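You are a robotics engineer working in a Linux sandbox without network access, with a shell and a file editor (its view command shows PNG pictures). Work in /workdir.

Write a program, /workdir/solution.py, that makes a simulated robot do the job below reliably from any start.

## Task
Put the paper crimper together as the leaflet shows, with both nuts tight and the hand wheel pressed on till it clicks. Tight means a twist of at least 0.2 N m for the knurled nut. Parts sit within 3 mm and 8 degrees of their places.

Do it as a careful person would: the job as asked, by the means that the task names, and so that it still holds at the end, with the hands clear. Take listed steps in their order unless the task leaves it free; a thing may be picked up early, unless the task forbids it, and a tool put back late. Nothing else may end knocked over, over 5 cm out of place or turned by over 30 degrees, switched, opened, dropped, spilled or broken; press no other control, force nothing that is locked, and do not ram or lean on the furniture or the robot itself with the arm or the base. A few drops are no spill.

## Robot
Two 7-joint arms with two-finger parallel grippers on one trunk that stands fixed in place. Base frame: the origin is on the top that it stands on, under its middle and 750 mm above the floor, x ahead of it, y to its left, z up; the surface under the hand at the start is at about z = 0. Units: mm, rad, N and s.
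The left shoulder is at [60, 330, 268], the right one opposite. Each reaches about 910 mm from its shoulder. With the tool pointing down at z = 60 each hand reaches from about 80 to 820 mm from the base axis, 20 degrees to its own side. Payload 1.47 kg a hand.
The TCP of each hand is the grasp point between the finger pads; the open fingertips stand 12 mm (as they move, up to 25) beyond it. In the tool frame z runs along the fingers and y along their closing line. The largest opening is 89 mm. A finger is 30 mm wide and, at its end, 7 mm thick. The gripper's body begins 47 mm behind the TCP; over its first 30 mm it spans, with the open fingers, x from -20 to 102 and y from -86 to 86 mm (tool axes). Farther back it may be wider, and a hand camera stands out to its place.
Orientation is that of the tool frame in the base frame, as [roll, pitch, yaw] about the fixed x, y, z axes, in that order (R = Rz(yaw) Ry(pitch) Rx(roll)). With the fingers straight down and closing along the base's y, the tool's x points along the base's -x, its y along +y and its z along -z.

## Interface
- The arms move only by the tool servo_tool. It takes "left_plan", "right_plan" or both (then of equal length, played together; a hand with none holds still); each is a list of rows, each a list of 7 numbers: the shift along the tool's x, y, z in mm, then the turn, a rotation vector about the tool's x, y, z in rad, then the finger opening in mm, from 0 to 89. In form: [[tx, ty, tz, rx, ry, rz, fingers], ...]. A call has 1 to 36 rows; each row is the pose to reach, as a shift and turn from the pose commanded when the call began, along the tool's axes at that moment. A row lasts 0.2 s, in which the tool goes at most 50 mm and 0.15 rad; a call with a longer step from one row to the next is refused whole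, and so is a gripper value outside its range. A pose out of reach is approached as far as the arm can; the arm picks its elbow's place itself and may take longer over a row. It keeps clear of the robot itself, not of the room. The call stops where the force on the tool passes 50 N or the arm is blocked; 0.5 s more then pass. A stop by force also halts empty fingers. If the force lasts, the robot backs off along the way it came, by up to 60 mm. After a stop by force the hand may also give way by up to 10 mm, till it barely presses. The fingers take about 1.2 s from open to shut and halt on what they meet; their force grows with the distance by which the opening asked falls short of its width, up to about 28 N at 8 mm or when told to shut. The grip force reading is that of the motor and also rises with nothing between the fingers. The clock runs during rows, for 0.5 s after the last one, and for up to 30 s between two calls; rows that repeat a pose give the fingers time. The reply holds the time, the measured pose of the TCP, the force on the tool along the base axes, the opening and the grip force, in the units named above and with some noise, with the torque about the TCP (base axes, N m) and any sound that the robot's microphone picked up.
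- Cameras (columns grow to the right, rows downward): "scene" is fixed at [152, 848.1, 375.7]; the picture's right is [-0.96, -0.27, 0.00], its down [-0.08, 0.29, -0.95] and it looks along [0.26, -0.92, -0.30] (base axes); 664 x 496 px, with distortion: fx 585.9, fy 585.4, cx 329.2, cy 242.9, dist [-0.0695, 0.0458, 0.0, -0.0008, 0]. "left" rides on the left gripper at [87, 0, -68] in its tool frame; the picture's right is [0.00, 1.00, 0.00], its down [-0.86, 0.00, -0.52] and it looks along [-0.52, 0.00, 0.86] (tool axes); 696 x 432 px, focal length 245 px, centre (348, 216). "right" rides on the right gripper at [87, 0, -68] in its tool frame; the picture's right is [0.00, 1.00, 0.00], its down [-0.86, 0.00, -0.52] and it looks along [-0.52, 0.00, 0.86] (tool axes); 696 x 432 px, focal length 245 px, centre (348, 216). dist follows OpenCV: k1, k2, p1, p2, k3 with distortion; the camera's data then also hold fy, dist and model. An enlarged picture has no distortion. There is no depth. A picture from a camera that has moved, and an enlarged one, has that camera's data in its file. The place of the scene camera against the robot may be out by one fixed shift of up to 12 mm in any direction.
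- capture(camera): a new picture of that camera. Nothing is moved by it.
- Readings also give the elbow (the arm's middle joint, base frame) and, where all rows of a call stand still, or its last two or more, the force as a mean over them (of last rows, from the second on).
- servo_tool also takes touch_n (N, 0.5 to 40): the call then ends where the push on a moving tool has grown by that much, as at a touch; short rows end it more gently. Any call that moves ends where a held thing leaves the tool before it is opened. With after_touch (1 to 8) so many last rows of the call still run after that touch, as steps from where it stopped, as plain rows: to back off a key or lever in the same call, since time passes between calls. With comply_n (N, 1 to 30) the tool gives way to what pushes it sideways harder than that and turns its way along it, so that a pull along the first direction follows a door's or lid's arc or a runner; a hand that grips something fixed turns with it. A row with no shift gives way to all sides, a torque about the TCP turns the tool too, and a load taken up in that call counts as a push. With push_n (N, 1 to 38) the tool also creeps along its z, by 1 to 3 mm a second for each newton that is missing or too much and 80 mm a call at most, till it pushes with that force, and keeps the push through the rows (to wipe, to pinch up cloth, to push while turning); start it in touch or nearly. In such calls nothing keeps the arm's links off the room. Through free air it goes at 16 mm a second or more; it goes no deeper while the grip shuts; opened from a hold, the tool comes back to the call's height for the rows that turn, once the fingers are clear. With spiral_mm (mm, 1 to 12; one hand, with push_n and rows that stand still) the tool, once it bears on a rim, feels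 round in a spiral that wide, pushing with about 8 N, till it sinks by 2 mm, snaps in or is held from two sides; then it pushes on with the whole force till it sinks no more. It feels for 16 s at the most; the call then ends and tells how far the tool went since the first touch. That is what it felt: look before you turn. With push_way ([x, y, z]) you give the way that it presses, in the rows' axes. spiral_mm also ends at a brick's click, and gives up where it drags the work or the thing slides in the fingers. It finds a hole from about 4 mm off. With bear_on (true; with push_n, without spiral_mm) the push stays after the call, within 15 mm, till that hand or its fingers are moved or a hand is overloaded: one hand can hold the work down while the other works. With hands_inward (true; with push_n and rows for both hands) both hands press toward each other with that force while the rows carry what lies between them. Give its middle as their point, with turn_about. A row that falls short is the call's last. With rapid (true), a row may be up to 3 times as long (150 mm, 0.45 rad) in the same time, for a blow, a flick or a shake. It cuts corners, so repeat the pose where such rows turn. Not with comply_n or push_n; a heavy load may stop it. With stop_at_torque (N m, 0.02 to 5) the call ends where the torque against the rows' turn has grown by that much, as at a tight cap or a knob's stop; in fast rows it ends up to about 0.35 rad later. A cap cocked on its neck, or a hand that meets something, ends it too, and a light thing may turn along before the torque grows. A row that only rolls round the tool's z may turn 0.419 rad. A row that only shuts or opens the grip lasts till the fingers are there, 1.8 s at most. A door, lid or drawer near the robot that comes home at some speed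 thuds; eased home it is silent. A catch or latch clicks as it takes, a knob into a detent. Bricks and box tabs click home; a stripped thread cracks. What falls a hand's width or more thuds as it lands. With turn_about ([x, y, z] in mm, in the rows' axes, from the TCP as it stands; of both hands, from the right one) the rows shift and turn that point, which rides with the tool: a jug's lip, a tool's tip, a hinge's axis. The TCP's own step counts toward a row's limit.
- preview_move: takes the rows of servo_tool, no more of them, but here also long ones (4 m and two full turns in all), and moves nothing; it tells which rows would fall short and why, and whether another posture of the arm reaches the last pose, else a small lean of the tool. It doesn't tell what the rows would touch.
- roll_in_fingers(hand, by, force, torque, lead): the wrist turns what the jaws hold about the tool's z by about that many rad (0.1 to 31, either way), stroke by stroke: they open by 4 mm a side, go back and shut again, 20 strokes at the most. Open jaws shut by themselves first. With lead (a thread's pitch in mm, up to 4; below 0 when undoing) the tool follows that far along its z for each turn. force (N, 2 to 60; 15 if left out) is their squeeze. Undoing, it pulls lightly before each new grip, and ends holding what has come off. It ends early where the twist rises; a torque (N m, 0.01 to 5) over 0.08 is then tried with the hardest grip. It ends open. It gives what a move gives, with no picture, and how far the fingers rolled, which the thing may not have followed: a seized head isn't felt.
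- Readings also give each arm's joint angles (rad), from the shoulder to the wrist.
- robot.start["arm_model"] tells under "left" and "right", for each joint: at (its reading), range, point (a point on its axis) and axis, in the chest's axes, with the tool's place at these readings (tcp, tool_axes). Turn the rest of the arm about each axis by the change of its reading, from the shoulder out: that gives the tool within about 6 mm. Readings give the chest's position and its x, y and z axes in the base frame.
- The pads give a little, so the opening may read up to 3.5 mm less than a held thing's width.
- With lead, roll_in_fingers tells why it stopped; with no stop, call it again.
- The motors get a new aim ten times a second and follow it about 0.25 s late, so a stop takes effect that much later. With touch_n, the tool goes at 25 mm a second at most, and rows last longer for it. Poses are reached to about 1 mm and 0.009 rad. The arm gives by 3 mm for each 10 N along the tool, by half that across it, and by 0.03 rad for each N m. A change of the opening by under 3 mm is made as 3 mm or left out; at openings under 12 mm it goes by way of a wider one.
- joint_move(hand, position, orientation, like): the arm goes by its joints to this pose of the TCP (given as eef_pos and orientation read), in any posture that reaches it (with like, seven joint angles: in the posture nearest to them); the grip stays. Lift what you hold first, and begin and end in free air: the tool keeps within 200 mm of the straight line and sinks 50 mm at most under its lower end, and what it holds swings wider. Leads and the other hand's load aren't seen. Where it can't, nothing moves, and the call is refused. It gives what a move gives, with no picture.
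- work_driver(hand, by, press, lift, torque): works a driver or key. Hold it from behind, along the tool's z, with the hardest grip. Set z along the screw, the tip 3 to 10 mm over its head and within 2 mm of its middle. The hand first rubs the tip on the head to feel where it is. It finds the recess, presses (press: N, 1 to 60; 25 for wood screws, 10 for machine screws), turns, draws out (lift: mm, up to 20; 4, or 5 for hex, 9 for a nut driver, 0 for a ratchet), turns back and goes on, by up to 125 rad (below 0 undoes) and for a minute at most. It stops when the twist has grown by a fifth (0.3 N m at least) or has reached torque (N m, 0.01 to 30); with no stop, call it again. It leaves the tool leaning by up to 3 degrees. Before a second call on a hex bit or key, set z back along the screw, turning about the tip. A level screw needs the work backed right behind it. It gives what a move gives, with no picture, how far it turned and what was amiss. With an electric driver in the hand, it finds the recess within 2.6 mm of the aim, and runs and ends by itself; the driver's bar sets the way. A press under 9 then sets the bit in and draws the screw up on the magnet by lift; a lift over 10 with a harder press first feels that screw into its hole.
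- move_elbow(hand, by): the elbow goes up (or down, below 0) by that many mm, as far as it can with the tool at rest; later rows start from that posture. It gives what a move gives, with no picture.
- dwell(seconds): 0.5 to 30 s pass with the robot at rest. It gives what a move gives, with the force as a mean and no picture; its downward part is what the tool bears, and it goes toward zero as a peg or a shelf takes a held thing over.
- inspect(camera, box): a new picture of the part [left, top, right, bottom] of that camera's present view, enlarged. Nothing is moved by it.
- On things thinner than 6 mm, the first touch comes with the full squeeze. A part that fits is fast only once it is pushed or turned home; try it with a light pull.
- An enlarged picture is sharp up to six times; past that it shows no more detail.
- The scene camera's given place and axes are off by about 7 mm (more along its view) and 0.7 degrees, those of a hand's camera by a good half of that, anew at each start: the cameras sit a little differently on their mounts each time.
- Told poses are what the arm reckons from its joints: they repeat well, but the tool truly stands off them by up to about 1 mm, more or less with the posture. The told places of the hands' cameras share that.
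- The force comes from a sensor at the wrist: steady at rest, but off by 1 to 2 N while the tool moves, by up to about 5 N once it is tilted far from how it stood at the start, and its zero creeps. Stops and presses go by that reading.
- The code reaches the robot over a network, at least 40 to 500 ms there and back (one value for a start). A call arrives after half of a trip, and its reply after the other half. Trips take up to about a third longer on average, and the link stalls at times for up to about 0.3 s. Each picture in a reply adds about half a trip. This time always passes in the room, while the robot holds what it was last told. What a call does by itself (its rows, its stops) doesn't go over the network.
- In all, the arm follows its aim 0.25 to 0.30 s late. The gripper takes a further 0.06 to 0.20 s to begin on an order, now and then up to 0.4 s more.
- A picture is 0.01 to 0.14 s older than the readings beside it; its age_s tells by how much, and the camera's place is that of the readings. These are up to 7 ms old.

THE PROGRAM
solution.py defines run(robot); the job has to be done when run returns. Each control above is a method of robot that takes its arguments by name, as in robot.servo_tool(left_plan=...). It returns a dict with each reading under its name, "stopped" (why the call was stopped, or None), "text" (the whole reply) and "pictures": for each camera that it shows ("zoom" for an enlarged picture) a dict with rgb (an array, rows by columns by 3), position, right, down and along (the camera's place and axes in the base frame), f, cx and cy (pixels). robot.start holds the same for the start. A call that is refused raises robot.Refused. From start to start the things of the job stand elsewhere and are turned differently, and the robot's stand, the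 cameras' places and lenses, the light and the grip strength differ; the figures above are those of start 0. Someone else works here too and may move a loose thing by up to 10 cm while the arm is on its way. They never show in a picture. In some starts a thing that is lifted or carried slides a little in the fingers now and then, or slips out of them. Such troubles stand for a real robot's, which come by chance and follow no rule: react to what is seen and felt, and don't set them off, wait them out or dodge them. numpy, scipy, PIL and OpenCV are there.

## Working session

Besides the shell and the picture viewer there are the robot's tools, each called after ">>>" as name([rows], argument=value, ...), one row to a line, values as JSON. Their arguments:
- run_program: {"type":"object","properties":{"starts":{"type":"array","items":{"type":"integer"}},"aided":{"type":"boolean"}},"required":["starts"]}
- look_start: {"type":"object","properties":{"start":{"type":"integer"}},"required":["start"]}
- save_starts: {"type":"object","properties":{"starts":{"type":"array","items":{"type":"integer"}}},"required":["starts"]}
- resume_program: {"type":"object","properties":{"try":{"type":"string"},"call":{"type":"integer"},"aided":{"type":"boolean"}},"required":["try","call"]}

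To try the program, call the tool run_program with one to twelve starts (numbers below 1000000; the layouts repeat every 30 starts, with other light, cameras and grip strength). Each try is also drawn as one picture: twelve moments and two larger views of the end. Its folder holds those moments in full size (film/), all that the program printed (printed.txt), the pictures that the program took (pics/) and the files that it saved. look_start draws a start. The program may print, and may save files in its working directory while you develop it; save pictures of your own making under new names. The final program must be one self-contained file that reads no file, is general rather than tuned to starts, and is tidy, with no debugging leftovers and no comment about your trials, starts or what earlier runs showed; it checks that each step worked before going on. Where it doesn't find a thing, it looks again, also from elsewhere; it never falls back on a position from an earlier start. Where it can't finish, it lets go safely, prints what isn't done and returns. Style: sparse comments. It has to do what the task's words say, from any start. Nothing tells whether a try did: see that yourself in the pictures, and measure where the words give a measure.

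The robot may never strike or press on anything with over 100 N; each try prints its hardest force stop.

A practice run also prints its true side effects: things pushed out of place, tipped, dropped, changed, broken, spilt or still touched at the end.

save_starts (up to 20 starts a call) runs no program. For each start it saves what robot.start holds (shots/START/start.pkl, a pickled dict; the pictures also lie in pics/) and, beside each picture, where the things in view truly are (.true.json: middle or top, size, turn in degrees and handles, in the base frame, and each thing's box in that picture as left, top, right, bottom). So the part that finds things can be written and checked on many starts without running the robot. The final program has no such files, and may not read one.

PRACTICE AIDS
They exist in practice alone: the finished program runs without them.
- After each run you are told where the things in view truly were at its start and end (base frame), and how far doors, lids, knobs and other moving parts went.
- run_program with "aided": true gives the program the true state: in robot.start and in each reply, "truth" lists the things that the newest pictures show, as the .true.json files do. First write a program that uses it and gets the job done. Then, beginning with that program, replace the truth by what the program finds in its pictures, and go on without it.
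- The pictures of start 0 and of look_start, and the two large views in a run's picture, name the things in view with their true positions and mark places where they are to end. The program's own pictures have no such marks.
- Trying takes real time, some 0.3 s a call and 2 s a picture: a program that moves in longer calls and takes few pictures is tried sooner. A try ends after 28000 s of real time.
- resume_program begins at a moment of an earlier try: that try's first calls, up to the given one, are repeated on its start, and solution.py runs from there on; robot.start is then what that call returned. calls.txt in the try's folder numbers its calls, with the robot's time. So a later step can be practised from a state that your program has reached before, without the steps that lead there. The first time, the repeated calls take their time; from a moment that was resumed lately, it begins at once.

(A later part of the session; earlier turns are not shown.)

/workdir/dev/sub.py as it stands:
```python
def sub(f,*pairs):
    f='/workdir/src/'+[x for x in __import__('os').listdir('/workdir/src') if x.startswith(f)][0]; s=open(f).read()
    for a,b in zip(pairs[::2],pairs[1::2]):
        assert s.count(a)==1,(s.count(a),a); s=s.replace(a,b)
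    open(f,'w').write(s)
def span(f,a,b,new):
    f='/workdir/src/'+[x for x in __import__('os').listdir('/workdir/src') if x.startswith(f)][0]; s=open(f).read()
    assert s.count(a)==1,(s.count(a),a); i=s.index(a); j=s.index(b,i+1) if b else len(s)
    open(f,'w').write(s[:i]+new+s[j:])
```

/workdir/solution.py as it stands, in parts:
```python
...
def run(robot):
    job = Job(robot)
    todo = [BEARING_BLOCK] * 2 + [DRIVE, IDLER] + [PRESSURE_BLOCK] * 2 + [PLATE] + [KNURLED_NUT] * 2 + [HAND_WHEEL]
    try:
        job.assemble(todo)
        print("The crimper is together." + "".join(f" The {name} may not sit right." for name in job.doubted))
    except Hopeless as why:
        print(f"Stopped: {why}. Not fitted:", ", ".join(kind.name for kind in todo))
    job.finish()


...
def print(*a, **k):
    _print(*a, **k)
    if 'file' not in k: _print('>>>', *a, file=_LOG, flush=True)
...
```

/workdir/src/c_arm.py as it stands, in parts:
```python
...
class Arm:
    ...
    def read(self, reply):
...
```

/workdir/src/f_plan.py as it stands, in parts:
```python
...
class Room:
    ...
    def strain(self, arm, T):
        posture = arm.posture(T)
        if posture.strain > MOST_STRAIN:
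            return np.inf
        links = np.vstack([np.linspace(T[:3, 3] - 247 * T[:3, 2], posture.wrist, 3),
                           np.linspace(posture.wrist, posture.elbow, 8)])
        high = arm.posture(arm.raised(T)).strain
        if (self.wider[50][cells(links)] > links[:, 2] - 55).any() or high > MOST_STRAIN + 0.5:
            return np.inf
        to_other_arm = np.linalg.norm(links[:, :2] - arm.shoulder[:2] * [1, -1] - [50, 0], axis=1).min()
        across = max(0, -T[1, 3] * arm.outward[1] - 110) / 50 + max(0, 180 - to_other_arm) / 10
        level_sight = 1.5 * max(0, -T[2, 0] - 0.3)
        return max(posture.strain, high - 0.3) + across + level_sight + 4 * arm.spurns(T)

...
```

>>> run_program(starts=[167,196,168,150])

```text
start 167: the program ran to its end; ended at 1447 s after 661 calls; force stops 0; side effects: none; picture: runs/044_start167/film.png
truly, at the start (base frame, mm): crimper frame middle [295.0, -21.0, 70.0], turned -156.0 degrees; bearing block middle [350.0, -341.0, 22.0], turned -96.0 degrees; pressure block middle [379.0, -400.0, 18.0], turned -118.0 degrees; bearing block middle [315.0, -287.0, 22.0], turned -52.0 degrees; pressure block middle [207.0, -396.0, 22.0], turned 49.0 degrees; drive roller middle [210.0, 308.0, 23.0], turned 172.0 degrees; top roller middle [301.0, 307.0, 23.0], turned 172.0 degrees; bridge plate middle [192.0, -217.0, 23.0], turned 19.0 degrees; knurled nut middle [287.0, -350.0, 19.0], turned 35.0 degrees; knurled nut middle [299.0, -172.0, 19.0], turned 10.0 degrees; hand wheel middle [384.0, 362.0, 14.0], turned 92.0 degrees; glue nozzle middle [480.0, -345.0, 169.0], turned to 120.0 degrees (shut 0.0, open 120.0); glue bottle collar middle [480.0, -345.0, 150.0], turned -128.0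 degrees; narrow three-petal cone middle [429.0, 14.0, 27.0], its own corners [[403.0, 43.0, 2.0], [417.0, -24.0, 2.0], [454.0, -14.0, 2.0], [460.0, 41.0, 1.0]], 67% lying open; wide three-petal cone middle [432.0, 96.0, 18.0], its own corners [[397.0, 130.0, 16.0], [405.0, 57.0, 9.0], [423.0, 57.0, 30.0], [458.0, 102.0, 3.0]], 49% lying open; glue bottle middle [480.0, -345.0, 78.0], turned -128.0 degrees
truly, at the end (base frame, mm): crimper frame middle [296.0, -22.0, 70.0], turned -156.0 degrees; bearing block middle [342.0, -1.0, 27.0], turned -156.0 degrees; pressure block middle [250.0, -42.0, 97.0], turned -156.0 degrees; bearing block middle [250.0, -42.0, 27.0], turned 24.0 degrees; pressure block middle [342.0, -1.0, 97.0], turned 24.0 degrees; drive roller middle [288.0, -26.0, 48.0], turned -66.0 degrees; top roller middle [297.0, -21.0, 76.0], turned 114.0 degrees; bridge plate middle [296.0, -22.0, 125.0], turned 24.0 degrees; knurled nut middle [257.0, -58.0, 130.0], turned 9.0 degrees; knurled nut middle [335.0, 15.0, 130.0], turned -13.0 degrees; hand wheel middle [226.0, -53.0, 48.0], turned 45.0 degrees; rose bouquet middle [427.0, -811.0, 145.0], turned -90.0 degrees; bird house ornament middle [509.0, -607.0, 138.0], turned -144.0 degrees; sixty second key middle [207.0, -589.0, 99.0], slid to -0.0 (shut 0.0, open 2.0); thirty second key middle [207.0, -559.0, 99.0], slid to -0.0 (shut 0.0, open 2.0); small banana bunch middle [637.0, -790.0, 231.0], turned 6.0 degrees
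truly, parts that move: glue nozzle turns from 0 (shut) to 120 (open) degrees: 120 at the start, 120 to 120 on the way, 120 at the end; thirty second key slides from 0 (shut) to 2 (open) mm: -0 at the start, -0 to -0 on the way, -0 at the end; sixty second key slides from 0 (shut) to 2 (open) mm: -0 at the start, -0 to -0 on the way, -0 at the end
hand wheel: the left hand fell short
The crimper is together.

start 196: the program ran to its end; ended at 1501 s after 885 calls; force stops 0; side effects: none; picture: runs/044_start196/film.png
truly, at the start (base frame, mm): crimper frame middle [305.0, 9.0, 70.0], turned -103.0 degrees; bearing block middle [278.0, -315.0, 22.0], turned -145.0 degrees; pressure block middle [238.0, -271.0, 22.0], turned -113.0 degrees; bearing block middle [301.0, -246.0, 22.0], turned -77.0 degrees; pressure block middle [361.0, -396.0, 22.0], turned 146.0 degrees; drive roller middle [212.0, 316.0, 23.0], turned 175.0 degrees; top roller middle [303.0, 319.0, 23.0], turned 175.0 degrees; bridge plate middle [202.0, -165.0, 23.0], turned 82.0 degrees; knurled nut middle [207.0, -417.0, 19.0], turned 151.0 degrees; knurled nut middle [310.0, -136.0, 19.0], turned -78.0 degrees; hand wheel middle [365.0, 196.0, 14.0], turned 45.0 degrees; glue nozzle middle [480.0, -345.0, 169.0], turned to 120.0 degrees (shut 0.0, open 120.0); glue bottle collar middle [480.0, -345.0, 150.0], turned -128.0 degrees; glue bottle middle [480.0, -345.0, 78.0], turned -128.0 degrees; wide three-petal cone middle [432.0, 96.0, 18.0], its own corners [[397.0, 130.0, 16.0], [405.0, 57.0, 9.0], [423.0, 57.0, 30.0], [458.0, 102.0, 3.0]], 49% lying open; narrow three-petal cone middle [429.0, 14.0, 27.0], its own corners [[403.0, 43.0, 2.0], [417.0, -24.0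, 2.0], [454.0, -14.0, 2.0], [460.0, 41.0, 1.0]], 67% lying open
truly, at the end (base frame, mm): crimper frame middle [305.0, 9.0, 70.0], turned -103.0 degrees; bearing block middle [294.0, -40.0, 27.0], turned 77.0 degrees; pressure block middle [293.0, -40.0, 97.0], turned -103.0 degrees; bearing block middle [317.0, 58.0, 27.0], turned -103.0 degrees; pressure block middle [317.0, 57.0, 97.0], turned 77.0 degrees; drive roller middle [303.0, 0.0, 48.0], turned -14.0 degrees; top roller middle [305.0, 10.0, 76.0], turned 167.0 degrees; bridge plate middle [306.0, 9.0, 125.0], turned 77.0 degrees; knurled nut middle [311.0, -44.0, 130.0], turned -78.0 degrees; knurled nut middle [300.0, 62.0, 130.0], turned -103.0 degrees; hand wheel middle [287.0, -66.0, 48.0], turned -14.0 degrees; rose bouquet middle [427.0, -811.0, 145.0], turned -90.0 degrees; bird house ornament middle [509.0, -607.0, 138.0], turned -144.0 degrees; sixty second key middle [207.0, -589.0, 99.0], slid to -0.0 (shut 0.0, open 2.0); thirty second key middle [207.0, -559.0, 99.0], slid to -0.0 (shut 0.0, open 2.0); small banana bunch middle [637.0, -790.0, 231.0], turned 6.0 degrees
truly, parts that move: glue nozzle turns from 0 (shut) to 120 (open) degrees: 120 at the start, 120 to 120 on the way, 120 at the end; thirty second key slides from 0 (shut) to 2 (open) mm: -0 at the start, -0 to -0 on the way, -0 at the end; sixty second key slides from 0 (shut) to 2 (open) mm: -0 at the start, -0 to -0 on the way, -0 at the end
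bearing block: it slipped out of the fingers
bearing block: it slipped out of the fingers
bearing block: it slipped out of the fingers
pressure block: it is no longer where it was
nut: it slipped out of the fingers
nut: it is not on its stud
The crimper is together.

start 168: the program ran to its end; ended at 1339 s after 778 calls; force stops 0; side effects: none; picture: runs/044_start168/film.png
truly, at the start (base frame, mm): crimper frame middle [242.0, -22.0, 70.0], turned -92.0 degrees; bearing block middle [264.0, -116.0, 10.0], turned 164.0 degrees; pressure block middle [250.0, -205.0, 22.0], turned -94.0 degrees; bearing block middle [391.0, -420.0, 13.0], turned 60.0 degrees; pressure block middle [185.0, -157.0, 22.0], turned -160.0 degrees; drive roller middle [210.0, 304.0, 23.0], turned -177.0 degrees; top roller middle [300.0, 320.0, 23.0], turned -177.0 degrees; knurled nut middle [295.0, -126.0, 12.0], turned -132.0 degrees; knurled nut middle [286.0, -327.0, 19.0], turned -42.0 degrees; hand wheel middle [223.0, 182.0, 22.0], turned -2.0 degrees; glue nozzle middle [480.0, -345.0, 169.0], turned to 120.0 degrees (shut 0.0, open 120.0); glue bottle collar middle [480.0, -345.0, 150.0], turned -128.0 degrees; glue bottle middle [480.0, -345.0, 78.0], turned -128.0 degrees; paper bud middle [520.0, -169.0, 4.0], its own corners [[504.0, -158.0, 5.0], [502.0, -172.0, 5.0], [535.0, -175.0, 2.0], [536.0, -171.0, 2.0]], 100% lying open; wide three-petal cone middle [432.0, 96.0, 18.0], its own corners [[397.0, 130.0, 16.0], [405.0, 57.0, 9.0], [423.0, 57.0, 30.0], [458.0, 102.0, 3.0]], 49% lying open; parts board middle [262.0, -285.0, 5.0], turned -90.0 degrees
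truly, at the end (base frame, mm): crimper frame middle [242.0, -22.0, 70.0], turned -92.0 degrees; bearing block middle [240.0, -73.0, 27.0], turned 88.0 degrees; pressure block middle [241.0, -72.0, 97.0], turned -92.0 degrees; bearing block middle [244.0, 28.0, 27.0], turned 88.0 degrees; pressure block middle [244.0, 28.0, 97.0], turned -92.0 degrees; drive roller middle [242.0, -13.0, 48.0], turned 178.0 degrees; top roller middle [242.0, -24.0, 76.0], turned 178.0 degrees; bridge plate middle [241.0, -23.0, 125.0], turned 88.0 degrees; knurled nut middle [227.0, 29.0, 130.0], turned -111.0 degrees; knurled nut middle [257.0, -73.0, 130.0], turned 92.0 degrees; hand wheel middle [244.0, 55.0, 48.0], turned -2.0 degrees; rose bouquet middle [427.0, -811.0, 145.0], turned -90.0 degrees; bird house ornament middle [509.0, -607.0, 138.0], turned -144.0 degrees; sixty second key middle [207.0, -589.0, 99.0], slid to -0.0 (shut 0.0, open 2.0); thirty second key middle [207.0, -559.0, 99.0], slid to -0.0 (shut 0.0, open 2.0); small banana bunch middle [637.0, -790.0, 231.0], turned 6.0 degrees
truly, parts that move: glue nozzle turns from 0 (shut) to 120 (open) degrees: 120 at the start, 120 to 120 on the way, 120 at the end; sixty second key slides from 0 (shut) to 2 (open) mm: -0 at the start, -0 to -0 on the way, -0 at the end; thirty second key slides from 0 (shut) to 2 (open) mm: -0 at the start, -0 to -0 on the way, -0 at the end
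bearing block: it slipped out of the fingers
nut: it slipped out of the fingers
The crimper is together.

start 150: the program ran to its end; ended at 1240 s after 614 calls; force stops 0; side effects: none; picture: runs/044_start150/film.png
truly, at the start (base frame, mm): crimper frame middle [259.0, -33.0, 70.0], turned -172.0 degrees; bearing block middle [284.0, -110.0, 13.0], turned -12.0 degrees; pressure block middle [285.0, -253.0, 22.0], turned -172.0 degrees; bearing block middle [303.0, -317.0, 22.0], turned -120.0 degrees; pressure block middle [214.0, -420.0, 22.0], turned -132.0 degrees; drive roller middle [193.0, 291.0, 23.0], turned 178.0 degrees; top roller middle [283.0, 299.0, 23.0], turned 178.0 degrees; bridge plate middle [188.0, -277.0, 23.0], turned -97.0 degrees; knurled nut middle [417.0, -299.0, 10.0], turned -124.0 degrees; knurled nut middle [326.0, -225.0, 19.0], turned -115.0 degrees; hand wheel middle [315.0, 158.0, 22.0], turned 60.0 degrees; glue nozzle middle [480.0, -345.0, 169.0], turned to 120.0 degrees (shut 0.0, open 120.0); glue bottle collar middle [480.0, -345.0, 150.0], turned -128.0 degrees; wide three-petal cone middle [432.0, 96.0, 18.0], its own corners [[397.0, 130.0, 16.0], [405.0, 57.0, 9.0], [423.0, 57.0, 30.0], [458.0, 102.0, 3.0]], 49% lying open; narrow three-petal cone middle [429.0, 14.0, 27.0], its own corners [[403.0, 43.0, 2.0], [417.0, -24.0, 2.0], [454.0, -14.0, 2.0], [460.0, 41.0, 1.0]], 67% lying open; glue bottle middle [480.0, -345.0, 78.0], turned -128.0 degrees
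truly, at the end (base frame, mm): crimper frame middle [259.0, -33.0, 70.0], turned -172.0 degrees; bearing block middle [209.0, -41.0, 27.0], turned 8.0 degrees; pressure block middle [210.0, -40.0, 97.0], turned -172.0 degrees; bearing block middle [308.0, -26.0, 27.0], turned -172.0 degrees; pressure block middle [309.0, -26.0, 97.0], turned -172.0 degrees; drive roller middle [268.0, -32.0, 48.0], turned 99.0 degrees; top roller middle [259.0, -33.0, 76.0], turned 98.0 degrees; bridge plate middle [258.0, -34.0, 125.0], turned -172.0 degrees; knurled nut middle [306.0, -9.0, 130.0], turned 122.0 degrees; knurled nut middle [212.0, -58.0, 130.0], turned -133.0 degrees; hand wheel middle [335.0, -22.0, 48.0], turned 99.0 degrees; rose bouquet middle [427.0, -811.0, 145.0], turned -90.0 degrees; bird house ornament middle [509.0, -607.0, 138.0], turned -144.0 degrees; sixty second key middle [207.0, -589.0, 99.0], slid to -0.0 (shut 0.0, open 2.0); thirty second key middle [207.0, -559.0, 99.0], slid to -0.0 (shut 0.0, open 2.0); small banana bunch middle [637.0, -790.0, 231.0], turned 6.0 degrees
truly, parts that move: glue nozzle turns from 0 (shut) to 120 (open) degrees: 120 at the start, 120 to 120 on the way, 120 at the end; sixty second key slides from 0 (shut) to 2 (open) mm: -0 at the start, -0 to -0 on the way, -0 at the end; thirty second key slides from 0 (shut) to 2 (open) mm: -0 at the start, -0 to -0 on the way, -0 at the end
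The crimper is together.
```

```bash
cd /workdir; grep -hE "twist|LOW|commanded pose is'|ODD" runs/044*/log.txt | cut -c1-150; grep -E "SHORT|plan " runs/044_start167/log.txt | tail -4 | cut -c1-420;  awk '/locate hand wheel/{f=1} f{print}' runs/044_start167/log.txt | tail -32 | cut -c1-170
```

```text
#429 855s   twist [22. 18. 13. 12.  2. 16. 25. 30.]
#543 1105s   twist [14. 12.  1. 13. 22. 24. 26. 32.]
#567 1145s   twist [23. 19.  5. 11.  2. 18. 28.]
#403 883s   twist [ 9. 17. 20. 27.]
#492 1090s   twist [16. 27.]
#513 1127s   twist [ 8.  1. 20. 28.]
#552 1208s   LOW ELBOW servo_tool left [234.  561.9 334.1]
#554 1213s   LOW ELBOW servo_tool left [-151.  536.  229.]
#554 1213s   ODD left [-2.5  1.8  1.9  2.8 -0.7  0.9 -0.5]
#556 1219s   LOW ELBOW servo_tool left [-166.1  515.2  212.1]
#618 1052s   twist [ 5. 13. 20. 34.]
#703 1218s   twist [11. 23. 30.]
#724 1248s   twist [ 9.  2. 15. 31.]
#610 1017s   twist [11.  6. 13. 29. 31.]
#638 1072s   LOW ELBOW joint_move right [-236.  -359.   269.1]
#814 1378s   twist [ 1. 18. 32.]
#836 1415s   twist [11.  2. 14. 25. 31.]
#422 914s plan right c1.3 w26 g13 15>15 seat
#526 1150s plan left c4.4 w45 g13 60>29 seat
#538 1191s   SHORT [187.5 -73.5  95.8][-28. 154.  28.] off [-0.4 -0.1 54.6][-0.  -0.2 -0.3] from [ -1.3  -0.2 188.2][-0.6 -0.5 -0.2] j [ 1.3  0.1  0.2  1.8 -0.4  1.7 -1.3] [0.3, 0.77, 1.43, 1.94, -0.92, 1.72, -0.75] el [244.  218.9 474.2] plan 0.14287494569264408 [ 2.   0.4 -0.6  2.1 -0.2  1.1 -1.3] ['left hand out of reach, approached as far as the arm can: row 18 (row 18: the arm would meet the other arm; short by 
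#614 1333s plan left c4.0 w45 g13 30>60 seat
#554 1213s   ODD left [-2.5  1.8  1.9  2.8 -0.7  0.9 -0.5]
#556 1219s   LOW ELBOW servo_tool left [-166.1  515.2  212.1]
#556 1219s   release [235.9 314.8  15.5][ -2.   6. -81.] F [ 0.   0.  -0.7] lean 61
#602 1308s survey [295.8 -21.3   0.3][ 0. -0. 23.] [array([ 0.2, -0.4, -3.8]), array([-2.4, -3.9, -3.8])] {'bea': [], 'pre': [[204, -446], [58, -20], [578, -546]], 'dri':
#614 1333s locate hand wheel [388. 360.] -> [388.6 360.   15.1][  8.   1. 152.] up [0.1 0.  1. ] 0.66 3
#614 1333s plan left c4.0 w45 g13 30>60 seat
#622 1359s picked ov 0.92 0.59 op 44.5 held [-0.5  0.   0.5] F [-0.6  0.   0. ]
#622 1359s insert
#624 1365s   load 0.90 [-1.  -0.1 -1.5][ 0.1  0.1 -0.3] raw [-0.4 -0.1 -2.2] net [-1.  -0.1 -1.5]
#625 1365s   frame 0.70 [ 1.7 -1.5 -0.3][-0.   0.   0.3] n 132
#627 1376s   frame 0.83 [-1.   0.4  0.3][-0.2 -0.2  0. ] n 183
#628 1376s   stub 0.85 [-80.8  -1.   47.7]
#630 1380s   load 0.86 [-5.   0.   2.1][-0.2  1.4  0. ] raw [-4.6 -0.  -1. ] net [-6.1 -0.   0.6]
#632 1386s     ! servo_tool {'stopped': 'in row 9 (lech as was asked; the c'} [189.6 -72.7  58.1] F [-0.6  0.5 -0.6] op 44.5
#634 1388s   load 0.87 [-0.1 -0.   0. ][ 0. -0.  0.] raw [-4.8 -0.1 -0.8] net [-6.2 -0.1  0.6]
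#636 1394s     ! servo_tool {'stopped': 'in row 9 (lech as was asked; the c'} [190.  -72.7  58.3] F [-0.1  0.8 -0.6] op 44.5
#639 1400s     ! servo_tool {'stopped': 'in row 9 (lech as was asked; the c'} [189.9 -72.8  57.5] F [ 0.   0.5 -0.4] op 44.5
#642 1406s     ! servo_tool {'stopped': 'in row 9 (lech as was asked; the c'} [189.9 -72.7  60.3] F [-0.1  0.3 -0.4] op 44.5
#645 1412s   press
#646 1414s        press [202.6 -65.3  56.5] F [-4.7  1.2 -1. ] 4.9 M [-11.   5.  -1.]
#647 1416s        press [202.7 -65.3  56.5] F [-7.5  1.1 -0.8] 7.6 M [-9.  3.  5.]
#648 1418s        press [202.8 -65.3  56.6] F [-11.7   0.9  -0.2] 11.7 M [-8.  4. 14.]
#649 1420s        press [203.1 -65.1  56.7] F [-15.9   0.8   0.3] 15.9 M [-8.  8. 18.]
#650 1421s        press [204.7 -65.2  56.8] F [-19.2   0.6   0.2] 19.2 M [-2.  0. 32.]
#650 1421s       ! servo_tool {'heard': 'snap'} [204.7 -65.2  56.8] F [-19.2   0.6   0.2] op 44.5
#651 1423s        press [204.8 -65.4  56.7] F [-12.7   2.6  -0.2] 13.0 M [-3.  1. 30.]
#651 1423s   release [-80.6  -0.2  46.2][ 90. -52. -91.] F [-12.7   2.6  -0.2] lean 58
#656 1434s frame 0.69 [0.8 0.5 0.1][0.3 0.2 0.5] n 228
#659 1440s frame 0.57 [-0.9  0.5 -0.1][ 0.  -0.  -0.2] n 242
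#660 1440s SEATED hand wheel ov 0.82 0.58 [ 0.8 -0.3  2.5] tilt 0.015 [0.58, 0.56, 0.56, 0.58]
>>> The crimper is together.
#661 1447s real 2321 cpu 88 grip 28.6
```

```bash
cd /workdir && python - <<'E'
exec(open('dev/sub.py').read())
sub('f','max(0, 180 - to_other_arm) / 10','max(0, 180 - to_other_arm) / 5')
E
cat runs/0[2-4]*/printed.txt | sort | uniq -c | sort -rn | head -50; grep -l "plate: it slipped" runs/*/printed.txt
```

```text
     74 The crimper is together.
     41 nut: it slipped out of the fingers
     21 bearing block: it slipped out of the fingers
     21 bearing block: it is no longer where it was
     19 bridge plate: the frame is not where it was
     16 hand wheel: it is no longer where it was
     16 bridge plate: the bridge plate can't be placed as it is held
     14 hand wheel: the left hand fell short
     14 drive roller: it is no longer where it was
     14 bridge plate: joint_move was refused: it found no way there; nothing moved
     13 hand wheel: it slipped out of the fingers
     12 nut: it does not come to lie handily
     11 hand wheel: the left arm finds no way there
      9 top roller: it does not go in
      9 nut: the frame was not found
      9 hand wheel: joint_move was refused: it found no way there; nothing moved
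      9 bearing block: joint_move was refused: it found no way there; nothing moved
      8 something lies where it was to go
      7 nut: it did not come tight
      7 hand wheel: it did not click
      7 bearing block: it is not seen on its seat
      6 pressure block: it is no longer where it was
      6 nut: joint_move was refused: it found no way there; nothing moved
      6 nut: it is not on its stud
      6 bearing block: the bearing block can't be placed as it is held
      5 hand wheel: it is not seen on its seat
      5 bearing block: the right hand fell short
      4 the bridge plate can't be placed as it is held
      4 nut: the nut did not come tight
      4 nut: the frame is not where it was
      4 joint_move was refused: it found no way there; nothing moved
      4 bridge plate: it slipped out of the fingers
      4 bearing block: the fingers did not close on it
      4 bearing block: something is in the fingers' way
      4 bearing block: it does not go in
      4 Stopped: the hand wheel could not be fitted. Not fitted: hand wheel
      4 Stopped: the bridge plate could not be fitted. Not fitted: bridge plate, nut, nut, hand wheel
      4 Stopped: no nut lies where it can be taken. Not fitted: nut, hand wheel
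      3 pressure block: joint_move was refused: it found no way there; nothing moved
      3 nut: the fingers did not close on it
      3 frame: the frame was not found
      2 pressure block: it slipped out of the fingers
      2 pressure block: it is not seen on its seat
      2 nut: it is no longer where it was
      2 low [0.26, 0.06, 0.04, 2.57, 0.64, 1.3, -2.76]
      2 fetched
      2 drive roller: the drive roller sits badly in the fingers
      2 chest axes: [[1.0, 0.0, 0.0], [0.0, 1.0, 0.0], [0.0, 0.0, 1.0]]
      2 bridge plate: the left arm finds no way there
      2 bridge plate: the bridge plate sits badly in the fingers
runs/030_start78/printed.txt
runs/035_start78/printed.txt
runs/036_start78/printed.txt
runs/036_start91/printed.txt
```

```bash
cd /workdir && cat src/a_geom.py src/b_vision.py
```

```text
"""Assembles the paper crimper: blocks, rollers, bridge plate, nuts and hand wheel."""
import itertools
from collections import namedtuple
from contextlib import suppress
from functools import cache, cached_property, partial

import cv2
import numpy as np
from scipy import ndimage
from scipy.spatial.transform import Rotation

X, Y, Z = np.eye(3)
FULL = 2 * np.pi
DOWN = np.diag([-1.0, 1.0, -1.0])


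class Failed(Exception):
    """A step did not work this time."""


class Lost(Failed):
    """Things may no longer be where they were seen."""


class Hopeless(Exception):
    """The job can't be finished."""


# ---------------------------------------------------------------- poses

def rot(v):
    return cv2.Rodrigues(np.asarray(v, float))[0]


def rotvec(R):
    return Rotation.from_matrix(R).as_rotvec()


def unit(v):
    return v / np.maximum(np.linalg.norm(v, axis=-1, keepdims=True), 1e-9)


def pose(p=(0, 0, 0), R=np.eye(3)):
    T = np.eye(4)
    T[:3, :3], T[:3, 3] = R, p
    return T


def turn(v):
    return pose(R=rot(v))


def inv(T):
    return pose(-T[:3, :3].T @ T[:3, 3], T[:3, :3].T)


def apply(T, points):
    return np.asarray(points, float) @ T[:3, :3].T + T[:3, 3]


def shifted(T, d):
    return pose(T[:3, 3] + d, T[:3, :3])


def nudged(T, d):
    return pose(T[:3, 3] + d[:3], rot(d[3:6]) @ T[:3, :3])


def between(A, B):
    return np.r_[B[:3, 3] - A[:3, 3], rotvec(B[:3, :3] @ A[:3, :3].T)]


def apart(A, B):
    d = between(A, B)
    return np.linalg.norm(d[:3]), np.linalg.norm(d[3:])


def alike(A, B, shift, angle):
    d, a = apart(A, B)
    return d < shift and a < angle


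def align(a, b):
    """The least rotation that takes direction a to direction b."""
    axis = np.cross(a, b)
    if np.linalg.norm(axis) < 1e-9:
        axis = np.cross(a, [0.6, 0.8, 0.01])
    return rot(unit(axis) * np.arccos(np.clip(np.dot(a, b), -1, 1)))


def level(T):
    """The pose set upright on the table."""
    return pose(T[:3, 3] * [1, 1, 0], align(T[:3, 2], Z) @ T[:3, :3])


def ring(n):
    a = np.arange(n) * 2 * np.pi / n
    return np.c_[np.cos(a), np.sin(a), np.zeros(n)]


def ry(a):
    c, s, o = np.cos(a), np.sin(a), np.zeros_like(a)
    return np.stack([c, o, s, o, o + 1, o, -s, o, c], -1).reshape(-1, 3, 3)


def rz(a):
    c, s, o = np.cos(a), np.sin(a), np.zeros_like(a)
    return np.stack([c, -s, o, s, c, o, o, o, o + 1], -1).reshape(-1, 3, 3)


# ---------------------------------------------------------------- shapes

class Shape:
    """Boxes (middle, size, rounding), cylinders along z (x, y, z0, z1, radius, rounding, height of 12 lobes,
    half the depth of fine flutes) and hole rims (x, y, z, radius; below 0 on an underside)."""

    def __init__(self, boxes=(), cylinders=(), holes=(), step=2.5):
        self.boxes = np.array(boxes, float).reshape(-1, 7)
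        self.cylinders = np.array([[*c, 0, 0][:8] for c in cylinders], float).reshape(-1, 8)
        rows = []

        def add(p, tangent, face_a, face_b, radius):
            rows.append(np.c_[np.hstack(np.broadcast_arrays(p, tangent, face_a, face_b)), np.full(len(p), radius)])

        def along(length):
            n = max(2, int(length / step))
            return ((np.arange(n)[:, None] + 0.5) / n * 2 - 1) * (1 - min(0.3, 2 / length))

        for box in self.boxes:
            half = np.diag(box[3:6] / 2 - box[6])
            for i, u, v in itertools.product(range(3), (-1, 1), (-1, 1)):
                t, a, b = half[i], u * half[i - 1], v * half[i - 2]
                add(box[:3] + a + b + along(box[3 + i]) * t, unit(t), unit(a), unit(b), box[6])
        for x, y, z0, z1, radius, r, lobe, flute in self.cylinders:
            n = ring(max(16, int(7 * radius / step)))
            rim = n * (radius - r - flute + lobe * np.cos(12 * np.arctan2(n[:, 1:2], n[:, :1])))
            for z, u in ((z0 + r, -1), (z1 - r, 1)):
                add([x, y, z] + rim, unit(np.roll(rim, -1, 0) - np.roll(rim, 1, 0)), n, u * Z, r)
                if not lobe:
                    add([x, y, (z0 + z1) / 2] + along(z1 - z0) * Z * ((z1 - z0) / 2 - r), u * Z, 0 * Z, 0 * Z, radius)
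        for x, y, z, radius in holes:
            n = ring(max(24, int(10 * abs(radius) / step)))
            add([x, y, z] + n * abs(radius), np.cross(Z, n), np.sign(radius) * Z, np.sign(radius) * Z, 0)
        self.p, self.t, self.a, self.b, self.r = np.split(np.vstack(rows), [3, 6, 9, 12], axis=1)
        self.solids = [b[:3] + b[3:6] / 2 * list(itertools.product((-1, 1), repeat=3)) for b in self.boxes]
        self.solids += [np.vstack([[x, y, z] + ring(16) * radius for z in (z0, z1)])
                        for x, y, z0, z1, radius, *_ in self.cylinders]
        self.corners = np.vstack(self.solids)
        self.middle = np.average([s.mean(0) for s in self.solids], 0, [np.ptp(s, axis=0).prod() for s in self.solids])
        self.radius = np.linalg.norm(self.corners - self.middle, axis=1).max()

    def edges(self, eye):
        """Edge points as seen from eye: their places, which face it, which are mere creases."""
        view = unit(eye - self.p)
        a, b = (self.a * view).sum(1), (self.b * view).sum(1)
        out, mid = unit(np.cross(self.t, view)), self.a + self.b
        out *= np.where((out * mid).sum(1) < 0, -1, 1)[:, None]
        crease = np.minimum(a, b) > 0.08
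        out[crease] = unit(mid[crease])
        return self.p + self.r * out, (np.maximum(a, b) > 0.08) | ~mid.any(1), crease & (self.r[:, 0] > 0)

    def cover(self, points, eye, grow=0.0):
        """How far along the way from each point to the eye the shape last stands in it: 0 where it doesn't."""
        d = eye - points
        d[np.abs(d) < 1e-6] = 1e-6
        mid = (self.boxes[:, :3] - points[:, None]) / d[:, None]
        half = (self.boxes[:, 3:6] / 2 + grow - 0.3 * self.boxes[:, 6:]) / np.abs(d[:, None])
        c, g = self.cylinders, grow - 0.3 * self.cylinders[:, 5]
        e = points[:, None, :2] - c[:, :2]
        a, b = (d[:, :2] ** 2).sum(1)[:, None], (e * d[:, None, :2]).sum(2)
        root = np.sqrt(np.maximum(b * b - a * ((e * e).sum(2) - (c[:, 4] - c[:, 6] - c[:, 7] + g) ** 2), 0))
        z0, z1 = (c[:, 2] - g - points[:, 2:]) / d[:, 2:], (c[:, 3] + g - points[:, 2:]) / d[:, 2:]
        near = np.c_[(mid - half).max(2), np.maximum((-b - root) / a, np.minimum(z0, z1))]
        far = np.c_[(mid + half).min(2), np.minimum((root - b) / a, np.maximum(z0, z1))]
        return (far * ((near < far) & (near < 1))).max(1, initial=0)


def cover(things, points, eye, grow=0.0):
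    covers = [shape.cover(apply(inv(T), points), apply(inv(T), eye), grow) for shape, T in things]
    return np.max([np.zeros(len(points)), *covers], 0)


SLOT_X, POST_Y = 50.0, 17.2
BASE_TOP, POST_TOP, STUD_TOP = 12.5, 111.3, 139.0
ENDS = (-1, 1)

FRAME = Shape([[0, 0, BASE_TOP / 2, 150, 110, BASE_TOP, 1.5]]
              + [[u * SLOT_X, v * POST_Y, POST_TOP / 2 + 1, 11.8, 17.7, POST_TOP - 2, 1] for u in ENDS for v in ENDS],
              [[u * SLOT_X, u * POST_Y, POST_TOP - 2, STUD_TOP, 4, 1.5] for u in ENDS], step=4)
BLOCK = Shape([[u * 8.2, 0, 0, 3.25, 26, 26, 0.8] for u in ENDS] + [[0, 0, 0, 13.2, 15.6, 26, 0.8]], step=1.5)
NUT = Shape(cylinders=[[0, 0, -3, 9.5, 13.1, 1], [0, 0, -9.5, -2.5, 8, 0.5]],
            holes=[[0, 0, 9.5, 4.35], [0, 0, -9.5, -4.35]], step=1.5)
BRIDGE = Shape([[0, 0, 4.5, 128, 52, 9, 0.01], [0, 0, 15, 32, 14.2, 26, 2]],
               holes=[[u * SLOT_X, u * POST_Y, 9, 4.75] for u in ENDS], step=3)
ROLLER = [[0, 0, -39.2, 39.2, 15.25, 1, 0, 0.8], [0, 0, -60.1, -37, 7.85, 0.9]]
TOP_ROLLER = Shape(cylinders=[*ROLLER, [0, 0, 37, 60.1, 7.85, 0.9]], step=2)
DRIVE_ROLLER = Shape(cylinders=[*ROLLER, [0, 0, 37, 66, 7.85, 0.9], [0, 0, 63, 82.2, 5, 1.9]], step=2)
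WHEEL = Shape(cylinders=[[0, 0, -7.6, 6.4, 23, 0, 0.65], [0, 0, 5, 9.5, 20, 0, 0.55], [0, 0, -15.5, -5, 12, 0]],
              holes=[[0, 0, -15.5, -5.1]], step=1.2)


def fingertip(opening):
    return np.sqrt(55 ** 2 - (opening / 2 - 9) ** 2) - 29.9


def finger_boxes(opening):
    """The fingers and their links in the tool frame, the two pads first."""
    w, tip, knuckle = opening / 2, fingertip(opening), 56 - 0.14 * opening
    pieces = [(31, 0, 6.6, 0, 41), (16, 6.5, 12.5, 9, 41), (28, 2, 21, 39, 75),
              (12, 20, 33, 45, 93), (12, 32, 42, 54, 93), (12, 41, knuckle, 63, 93)]
    return np.array([[0, u * (w + (y0 + y1) / 2), tip - (z0 + z1) / 2, width, y1 - y0, z1 - z0, 0]
                     for width, y0, y1, z0, z1 in pieces for u in ENDS])


BODY_BOXES = np.array([[6, 0, -75, 54, 104, 54, 0], [0, 0, -132, 76, 96, 62, 0], [0, 0, -215, 86, 90, 104, 0],
                       [-43, 0, -102, 26, 32, 44, 0], [91, 0, -84, 38, 30, 37, 0], [55, 0, -109, 40, 12, 40, 0]], float)


def skin(boxes, step):
    """Points on the faces of boxes."""
    points = [np.zeros((0, 3))]
    for box in boxes:
        grid = np.array(list(itertools.product(*(np.linspace(-1, 1, int(size / step + 1.9)) for size in box[3:6]))))
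        points.append(box[:3] + grid[np.abs(grid).max(1) == 1] * box[3:6] / 2)
    return np.vstack(points)


# ---------------------------------------------------------------- fitting shapes to pictures

OPPONENT = np.array([[0.33, 0.34, 0.33], [0.9, -0.9, 0], [0.35, 0.35, -0.7]])
COARSE = (8, 8, 5, 5, 3, 3, 2, 1.2, 0.8)
NEAR = (4, 3, 2, 2, 1.2, 0.8)
CLOSE = (3, 2, 2, 1.2, 0.8, 0.7, 0.5)
FINE = (1.5, 1, 0.7, 0.5)
UNSEEN, TABLE, BOARD, TEAL, BRASS, BLACK, STEEL, PINK, MAGENTA, OTHER = range(10)
CELL, CORNER, GRID = 2.0, np.array([-60.0, -680.0]), (360, 680)


class View:
    """One picture of a hand's camera."""

    def __init__(self, picture, arm):
        u, _, v = np.linalg.svd(np.c_[picture["right"], picture["down"], picture["along"]])
        self.arm, self.told = arm, pose(picture["position"], u @ v)
        self.tool = self.told @ inv(CAMERA)
        self.fingers = Shape([*finger_boxes(arm.opening), BODY_BOXES[0]], step=50)
        self.f, self.centre = picture["f"], np.array([picture["cx"], picture["cy"]]) - 0.5
        self.rgb = picture["rgb"]
        self.size = np.array(self.rgb.shape[1::-1])

    @property
    def T(self):
        return self.told @ self.arm.mount

    @property
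    def eye(self):
        return self.T[:3, 3]

    def carry(self, T):
        self.told, self.tool = T @ self.told, T @ self.tool

    @cached_property
    def tones(self):
        return cv2.GaussianBlur(cv2.transform(self.rgb.astype(np.float32), OPPONENT), (0, 0), 0.8)

    def hues(self):
        r, g, b = cv2.split(np.log(cv2.GaussianBlur(self.rgb.astype(np.float32), (0, 0), 0.8) + 6))
        return np.dstack([r - g, g - b, g])

    @cached_property
    def colours(self):
        """A colour class for each pixel, judged against the table's own tint."""
        red, yellow, light = (self.hues() - self.arm.tint).transpose(2, 0, 1)
        wooden = (yellow > -0.045) & (yellow < 0.27) & (np.abs(red - 0.5 * yellow) < 0.06) & (light > -1)
        grey = (np.abs(red) < 0.16) & (np.abs(yellow + 0.1) < 0.2)
        rules = {BOARD: wooden & (yellow > 0.065), TABLE: wooden, TEAL: (red < -0.22) & (yellow < 0.1),
                 BRASS: (yellow > 0.4) & (red > -0.15), BLACK: grey & (light < -0.8),
                 STEEL: grey & (yellow < -0.045) & (red < 0.03), MAGENTA: (red > 0.3) & (yellow < -0.36),
                 PINK: (red > 0.26) & (yellow < -0.15)}
        classes = np.select(list(rules.values()), list(rules), OTHER).astype(np.uint8)
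        classes[self.silhouette(self.fingers, self.tool, 2.5) > 0] = UNSEEN
        v, u = np.ogrid[:self.size[1], :self.size[0]]
        u, v = (u - self.centre[0]) / self.f, (v - self.centre[1]) / self.f
        classes[(v > 0.58) | (self.T[2, 0] * u + self.T[2, 1] * v + self.T[2, 2] > -0.2)] = UNSEEN
        return classes

    def silhouette(self, shape, T, grow=0.0):
        mask = np.zeros(self.rgb.shape[:2], np.uint8)
        for solid in shape.solids:
            uv, q = self.project(apply(T, solid + grow * np.sign(solid - solid.mean(0))))
            if q[:, 2].min() > 5:
                cv2.fillConvexPoly(mask, cv2.convexHull(np.round(uv * 4).astype(np.int32)), 1, shift=2)
        return mask

    def from_above(self, z):
        """The colour classes laid onto the table's grid, as if everything were at height z."""
        K = np.array([[self.f, 0, self.centre[0]], [0, self.f, self.centre[1]], [0, 0, 1]])
        H = K @ self.T[:3, :3].T @ np.c_[CELL * Y, CELL * X, np.r_[CORNER, z] - self.eye]
        return cv2.warpPerspective(self.colours, H, GRID[::-1], flags=cv2.INTER_NEAREST | cv2.WARP_INVERSE_MAP)

    def project(self, points):
        q = (points - self.eye) @ self.T[:3, :3]
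        return self.centre + self.f * q[..., :2] / np.maximum(q[..., 2:], 1), q

    def rays(self, pixels):
        return unit(np.c_[(pixels - self.centre) / self.f, np.ones(len(pixels))]) @ self.T[:3, :3].T

    def match(self, shape, T, reach, others=()):
        """For each visible edge point of the shape, the offset in mm to the best edge of the picture within reach."""
        eye = apply(inv(T), self.eye)
        points, facing, crease = shape.edges(eye)
        i = np.flatnonzero(facing)
        i = i[shape.cover(points[i], eye, -0.35) == 0]
        world = apply(T, points[i])
        uv, q = self.project(world)
        seen = (q[:, 2] > 20) & (uv > 3).all(1) & (uv < self.size - 4).all(1)
        seen &= cover([(self.fingers, self.tool), *others], world, self.eye, 0.6) == 0
        if seen.sum() < 8:
            return None
        i, world, uv, q = i[seen], world[seen], uv[seen], q[seen]
        t = unit(self.project(world + 0.1 * shape.t[i] @ T[:3, :3].T)[0] - uv)
        n = np.c_[-t[:, 1], t[:, 0]]
        span = int(np.clip(reach * self.f / q[:, 2].mean(), 3, 60))
        k = np.arange(-span - 2, span + 3)
        grid = uv[:, None, None] + k[:, None, None] * n[:, None, None] + np.c_[[-2, 0, 2]] * t[:, None, None]
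        profile = cv2.remap(self.tones, grid.astype(np.float32).reshape(len(i), -1, 2), None, cv2.INTER_LINEAR,
                            borderMode=cv2.BORDER_REPLICATE).reshape(len(i), len(k), 3, 3).sum(2) / 3
        g = np.linalg.norm(profile[:, 2:] - profile[:, :-2], axis=2) / 2
        peak = g[:, 1:-1] * ((g[:, 1:-1] >= g[:, :-2]) & (g[:, 1:-1] > g[:, 2:])) * 60 / (profile[:, 2:-2, 0] + 30)
        j = (peak / (peak + 4) * np.exp(-0.5 * (k[2:-2] / (0.7 * span)) ** 2)).argmax(1)
        row = np.arange(len(j))
        a, b, c = g[row, j], g[row, j + 1], g[row, j + 2]
        offset = j - span + np.clip(0.5 * (a - c) / np.minimum(a - 2 * b + c, -1e-6), -0.5, 0.5)
        strength = peak[row, j] ** 2 / (peak[row, j] ** 2 + 4)
        way = np.c_[n, -(n * q[:, :2]).sum(1) / q[:, 2]] @ self.T[:3, :3].T
        return world, way, offset * q[:, 2] / self.f, strength, np.where(crease[i], 0.25, 1.0)


def robust_step(J, r, w, reach, stiffness, pull):
    x = np.zeros(J.shape[1])
    for scale in (1, 0.5, 0.3):
        u = w / (1 + ((r - J @ x) / (scale * reach)) ** 2) ** 2
        x = np.linalg.solve((J.T * u) @ J + stiffness, (J.T * u) @ r + pull)
    return x


def fit(shape, T, views, reaches=NEAR, others=(), prior=None, slack=0.35):
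    """Fits the pose of a shape to the edges in the views. Gives it with the share of edges that agree.
    prior: a pose, the axes to judge in, and the expected error along and about each of them."""
    for reach in reaches:
        found = [m for m in (view.match(shape, T, reach, others) for view in views) if m]
        if not found:
            return T, 0.0
        world, way, r, strength, weight = map(np.concatenate, zip(*found))
        J = np.c_[way, np.cross(world - T[:3, 3], way)]
        stiffness, pull = np.diag([0.01] * 3 + [0.03 * shape.radius ** 2] * 3), np.zeros(6)
        if prior:
            axes = np.kron(np.eye(2), prior[1])
            hold = axes @ np.diag(0.3 / np.square(prior[2])) @ axes.T
            stiffness, pull = stiffness + hold, hold @ between(T, prior[0])
        x = robust_step(J, r, strength * weight, reach, stiffness, pull)
        T = nudged(T, x)
    return T, float((strength * weight * np.exp(-0.5 * ((r - J @ x) / slack) ** 2)).sum() / weight.sum())


def support(shape, T, view, others):
    """How much of the picture's level edges a pose explains: these tell how a part sits between the fingers."""
    found = view.match(shape, T, 0.7, others)
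    if not found:
        return 0.0
    _, way, r, strength, weight = found
    crosswise = np.maximum(1 - (way @ view.T[:3, 0]) ** 2, 0) ** 2
    return (crosswise * np.sqrt(weight) * (strength * np.exp(-0.5 * (r / 0.35) ** 2) - 0.25)).sum()


def calibrate(arm, views, guess):
    """Finds the camera's true place on its mount from views of the frame, and gives the frame's pose."""
    hold = 0.3 / np.r_[np.inf, np.inf, 0.5, 0.003, 0.003, np.inf, 4, 4, 4, 0.01, 0.01, 0.01] ** 2
    results = []
    for yaw in (0, -0.07, 0.07):
        T, arm.mount = guess @ turn(Z * yaw), np.eye(4)
        for reach in (10, 8, 6, 5, 4, 3, 2, 2, 1.2, 0.8) * 2:
            rows = [np.zeros((0, 14))]
            for view in views:
                if found := view.match(FRAME, T, reach):
                    world, way, r, strength, weight = found
                    R = view.told[:3, :3]
                    rows.append(np.c_[way, np.cross(world - T[:3, 3], way), -way @ R,
                                      -np.cross(world - view.eye, way) @ R, r, strength * weight])
            rows = np.vstack(rows)
            error = np.r_[between(T, level(T)), -between(np.eye(4), arm.mount)]
            x = robust_step(rows[:, :12], rows[:, 12], rows[:, 13], reach, np.diag(hold + 1e-3), hold * error)
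            T, arm.mount = nudged(T, x[:6]), nudged(arm.mount, x[6:])
        results.append((fit(FRAME, T, views, FINE[-1:])[1], T, arm.mount))
    _, T, arm.mount = max(results, key=lambda result: result[0])
    return T
```

```bash
cd /workdir && for r in 030_start78 035_start78 036_start78 036_start91 044_start168; do echo == $r; awk '/locate bridge/{f=1} /SEATED bridge/{print; exit} f{print}' runs/$r/log.txt | grep -v "survey\|  frame\|! servo" | cut -c1-165 | head -22; done
```

```text
== 030_start78
#346 548s locate bridge plate [ 186. -342.] -> [ 183.2 -347.3    7.5][  0.  -0. 100.] up [0. 0. 1.] 0.71 3
#346 548s plan right c2.0 w32 g13 38>38 seat
#355 567s pick FAILED it slipped out of the fingers 0.62
>>> bridge plate: it slipped out of the fingers
#409 642s locate bridge plate [ 186. -338.] -> [ 184.3 -344.5    7.9][ -0.   0. 102.] up [-0. -0.  1.] 0.69 3
#409 642s plan right c2.0 w32 g13 38>37 seat
#417 660s picked ov 0.98 0.71 op 32.0 held [-0.   0.   0.1] F [ 0.  -0.5 -4.9]
#417 660s insert
#418 660s     REFUSED joint_move it found no way ther [253.2 -22.7 290.7]
#420 663s     REFUSED joint_move it found no way ther [253.2 -22.7 290.7]
#422 665s   load 0.89 [-0.4  0.6 -0.9][-0.4  0.3  0.2]
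#426 669s   load 0.88 [-0.1 -0.   0.1][-0.1  0.  -0.1]
#429 675s   release [  0.2   0.3 111.9][-0. -0.  0.] F [-0.2 -0.3 -4.9] lean 38
#435 683s SEATED bridge plate ov 0.98 0.77 [ 0.  -0.5  0.2][ 0.4 -0.2  0.1]
== 035_start78
#345 581s locate bridge plate [ 186. -342.] -> [ 182.9 -347.2    9. ][  0.   0. 100.] up [0. 0. 1.] 0.58 3
#345 581s plan right c2.7 w32 g13 45>45 seat
#354 602s pick FAILED it slipped out of the fingers 0.91
>>> bridge plate: it slipped out of the fingers
#409 680s locate bridge plate [ 186. -342.] -> [ 183.6 -347.4    9. ][ -0.   0. 100.] up [-0. -0.  1.] 0.71 3
#409 680s plan right c2.6 w32 g13 45>45 seat
#417 702s picked ov 1.0 0.91 op 32.4 held [0.1 0.  0.1] F [ 1.1 -2.3 -7.8]
#417 702s insert
#418 702s     REFUSED joint_move it found no way ther [251.4 -22.4 290.7]
#421 710s   see_load FAILED the bridge plate sits badly in the fingers 0.30
#421 710s insert FAILED the bridge plate sits badly in the fingers 
>>> bridge plate: the bridge plate sits badly in the fingers
#422 710s see_load FAILED the bridge plate sits badly in the fingers 0.29
#422 710s set_down
#423 710s     REFUSED joint_move it found no way ther [ 193.4 -345.6  290.7]
#428 725s   release [-327.6   43.9   22.2][ 0. -0. 12.] F [ 0.  -0.2 -1.4] lean 45
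#440 738s locate bridge plate [ 184.5 -347.1] -> [ 189.2 -346.6    9. ][ -0.   0. 100.] up [-0. -0.  1.] 0.73 3
#440 738s plan right c2.3 w32 g13 45>45 seat
#448 759s picked ov 1.0 0.91 op 32.0 held [-0.7  0.   0.6] F [ 1.8 -2.5 -7.8]
#448 759s insert
#449 759s     REFUSED joint_move it found no way ther [251.1 -22.4 291.7]
#452 767s   load 0.32 [-1.   0.7 -3.6][ 0.4 -8.   0.4] raw [ 1.9  0.7 -6.3] net [-1.   0.7 -3.6]
== 036_start78
#404 660s locate bridge plate [ 186. -342.] -> [ 183.3 -347.2    9. ][ -0.   0. 100.] up [-0.  0.  1.] 0.65 3
#404 660s plan right c2.6 w32 g13 45>45 seat
#412 681s picked ov 1.0 0.90 op 32.4 held [0.5 0.  0.3] F [ 1.5 -2.2 -8.2]
#412 681s insert
#413 681s     REFUSED joint_move it found no way ther [251.6 -22.3 290.7]
#416 689s   see_load FAILED the bridge plate sits badly in the fingers 0.32
#416 689s insert FAILED the bridge plate sits badly in the fingers 
>>> bridge plate: the bridge plate sits badly in the fingers
#417 689s load 0.31 [-2.1  0.6 -3.3][ 0.1 -8.6  0. ] raw [-0.7  0.6 -4.6] net [-2.1  0.6 -3.3]
#417 689s set_down
#421 699s   release [-192.8  -86.1   20.1][ 0. -0.  2.] F [ 0.8 -0.4  1.7] lean 54
#433 716s locate bridge plate [ 320. -218.] -> [ 322.  -218.3    9. ][ 0. -0. 90.] up [ 0. -0.  1.] 0.79 3
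#433 716s plan right c0.4 w14 g13 0>0 seat
#442 736s pick FAILED it slipped out of the fingers 0.78
>>> bridge plate: it slipped out of the fingers
#497 812s locate bridge plate [ 322. -216.] -> [ 322.2 -219.4    9. ][-0. -0. 90.] up [ 0. -0.  1.] 0.77 3
#497 812s plan right c0.4 w14 g13 0>0 seat
#505 833s picked ov 0.97 0.79 op 14.0 held [-0.1  0.  -0. ] F [-0.2 -0.2 -5.4]
#505 833s insert
#507 836s   load 0.87 [0.2 0.1 6.5][ 0.1  0.4 -0. ] raw [0.4 0.1 6.3] net [0.2 0.1 6.5]
#511 843s   load 0.84 [ 0. -0.  0.][ 0.1 -0.   0. ] raw [0.3 0.  6.4] net [0.2 0.  6.6]
#514 848s   release [ -0.2   0.3 111.9][-0.  0. -0.] F [ 0.  -0.2 -5.3] lean 0
== 036_start91
#373 701s locate bridge plate [ 194. -232.] -> [ 191.9 -233.9    9. ][ 0. -0. 39.] up [ 0. -0.  1.] 0.76 3
#373 701s plan right c1.5 w14 g13 23>23 seat
#382 725s pick FAILED it slipped out of the fingers 0.84
>>> bridge plate: it slipped out of the fingers
#407 767s     REFUSED joint_move it found no way ther [339.6 682.4 380. ]
#439 830s locate bridge plate [ 196. -230.] -> [ 194.1 -231.7    9. ][-0. -0. 38.] up [ 0. -0.  1.] 0.77 3
#439 830s plan right c1.4 w14 g13 23>22 seat
#447 854s picked ov 0.98 0.83 op 14.1 held [-0.7  0.   0.4] F [-0.6  0.  -6.5]
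#447 854s insert
#448 854s     REFUSED joint_move it found no way ther [234.6 -15.3 292. ]
#449 854s     REFUSED joint_move it found no way ther [239.4  -6.6 380. ]
#452 862s   load 0.82 [-1.4 -0.   7.9][-0.   0.3  0.2] raw [-0.4 -0.   6.7] net [-1.4 -0.   7.9]
#456 870s   load 0.74 [ 0. -0.  0.][ 0.2  0.  -0.1] raw [-0.5 -0.   6.7] net [-1.4 -0.   7.9]
#459 876s   release [  0.2  -0.7 112.4][-0.  0. -0.] F [ 0.2  1.1 -5.6] lean 22
#464 885s frame 0.45 [ 0.1  0.2 -0.2][0.1 0.1 0. ] n 398
#467 890s frame 0.51 [ 0.1 -0.2  0.3][-0.2 -0.1  0.1] n 397
#468 890s SEATED bridge plate ov 0.98 0.73 [-0.9 -0.7 -0.1] tilt 0.003 [0.73, 0.39, 0.73, 0.73]
== 044_start168
#418 683s locate bridge plate [ 184. -344.] -> [ 182.1 -347.     9. ][ -0.   0. 101.] up [-0.  0.  1.] 0.68 3
#418 683s plan right c2.5 w32 g13 45>45 seat
#426 704s picked ov 1.0 0.78 op 32.6 held [-0.2  0.   0.2] F [-1.6 -3.4 -7.5]
#426 704s insert
#427 704s     REFUSED joint_move it found no way ther [251.  -22.4 292.5]
#430 712s   load 0.85 [-8.1 -0.4 -0.9][ -0.2 -18.    0.2] raw [-7.9 -0.4 -1.1] net [-8.1 -0.4 -0.9]
#434 718s   load 0.84 [-0.4  0.   0.3][ 0.1 -0.2  0. ] raw [-8.1 -0.3 -1.1] net [-8.5 -0.3 -0.6]
#439 723s   load 0.84 [ 0.  0. -0.][-0. -0. -0.] raw [-8.  -0.3 -1.1] net [-8.5 -0.3 -0.7]
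#445 733s   release [ -0.5  -1.2 111.6][-0. -0. -0.] F [-3.4 -1.4 -4.3] lean 63
#450 744s frame 0.48 [-0.1 -0.1 -0.8][-0.1  0.2 -0. ] n 428
#453 748s frame 0.53 [ 0.2 -0.1  1. ][-0.  -0.2 -0. ] n 425
#454 748s SEATED bridge plate ov 0.98 0.76 [-0.6  0.8  0.2] tilt 0.001 [0.76, 0.43, 0.76, 0.76]
```

```bash
cd /workdir && python - <<'E'
exec(open('dev/sub.py').read())
sub('g','''    except Hopeless as why:
        print(f"Stopped''','''    except Exception as why:
        print(f"Stopped''')
E
grep -oh "'heard': '[^']*'" runs/0[2-4]*/log.txt | sort | uniq -c
dev/mk final; python - <<'E'
import ast,re,collections
s=open('/workdir/solution.py').read(); t=ast.parse(s)
words=collections.Counter(re.findall(r'\w+',s))
for n in ast.walk(t):
    names=[]
    if isinstance(n,(ast.FunctionDef,ast.ClassDef)): names=[n.name]
    elif isinstance(n,ast.Name) and isinstance(n.ctx,ast.Store): names=[n.id]
    elif isinstance(n,ast.Attribute) and isinstance(n.ctx,ast.Store): names=[n.attr]
    elif isinstance(n,ast.alias): names=[n.asname or n.name]
    for k in names:
        if words[k]<2: print('unused',k)
print(max(map(len,s.split('\n'))), len(s.split('\n')))
E
cp -r src /tmp/src_045; dev/mk
```

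```text
     75 'heard': 'snap'
     39 'heard': 'thud'
      1 'heard': 'thud, thud'
unused run
120 1755
```

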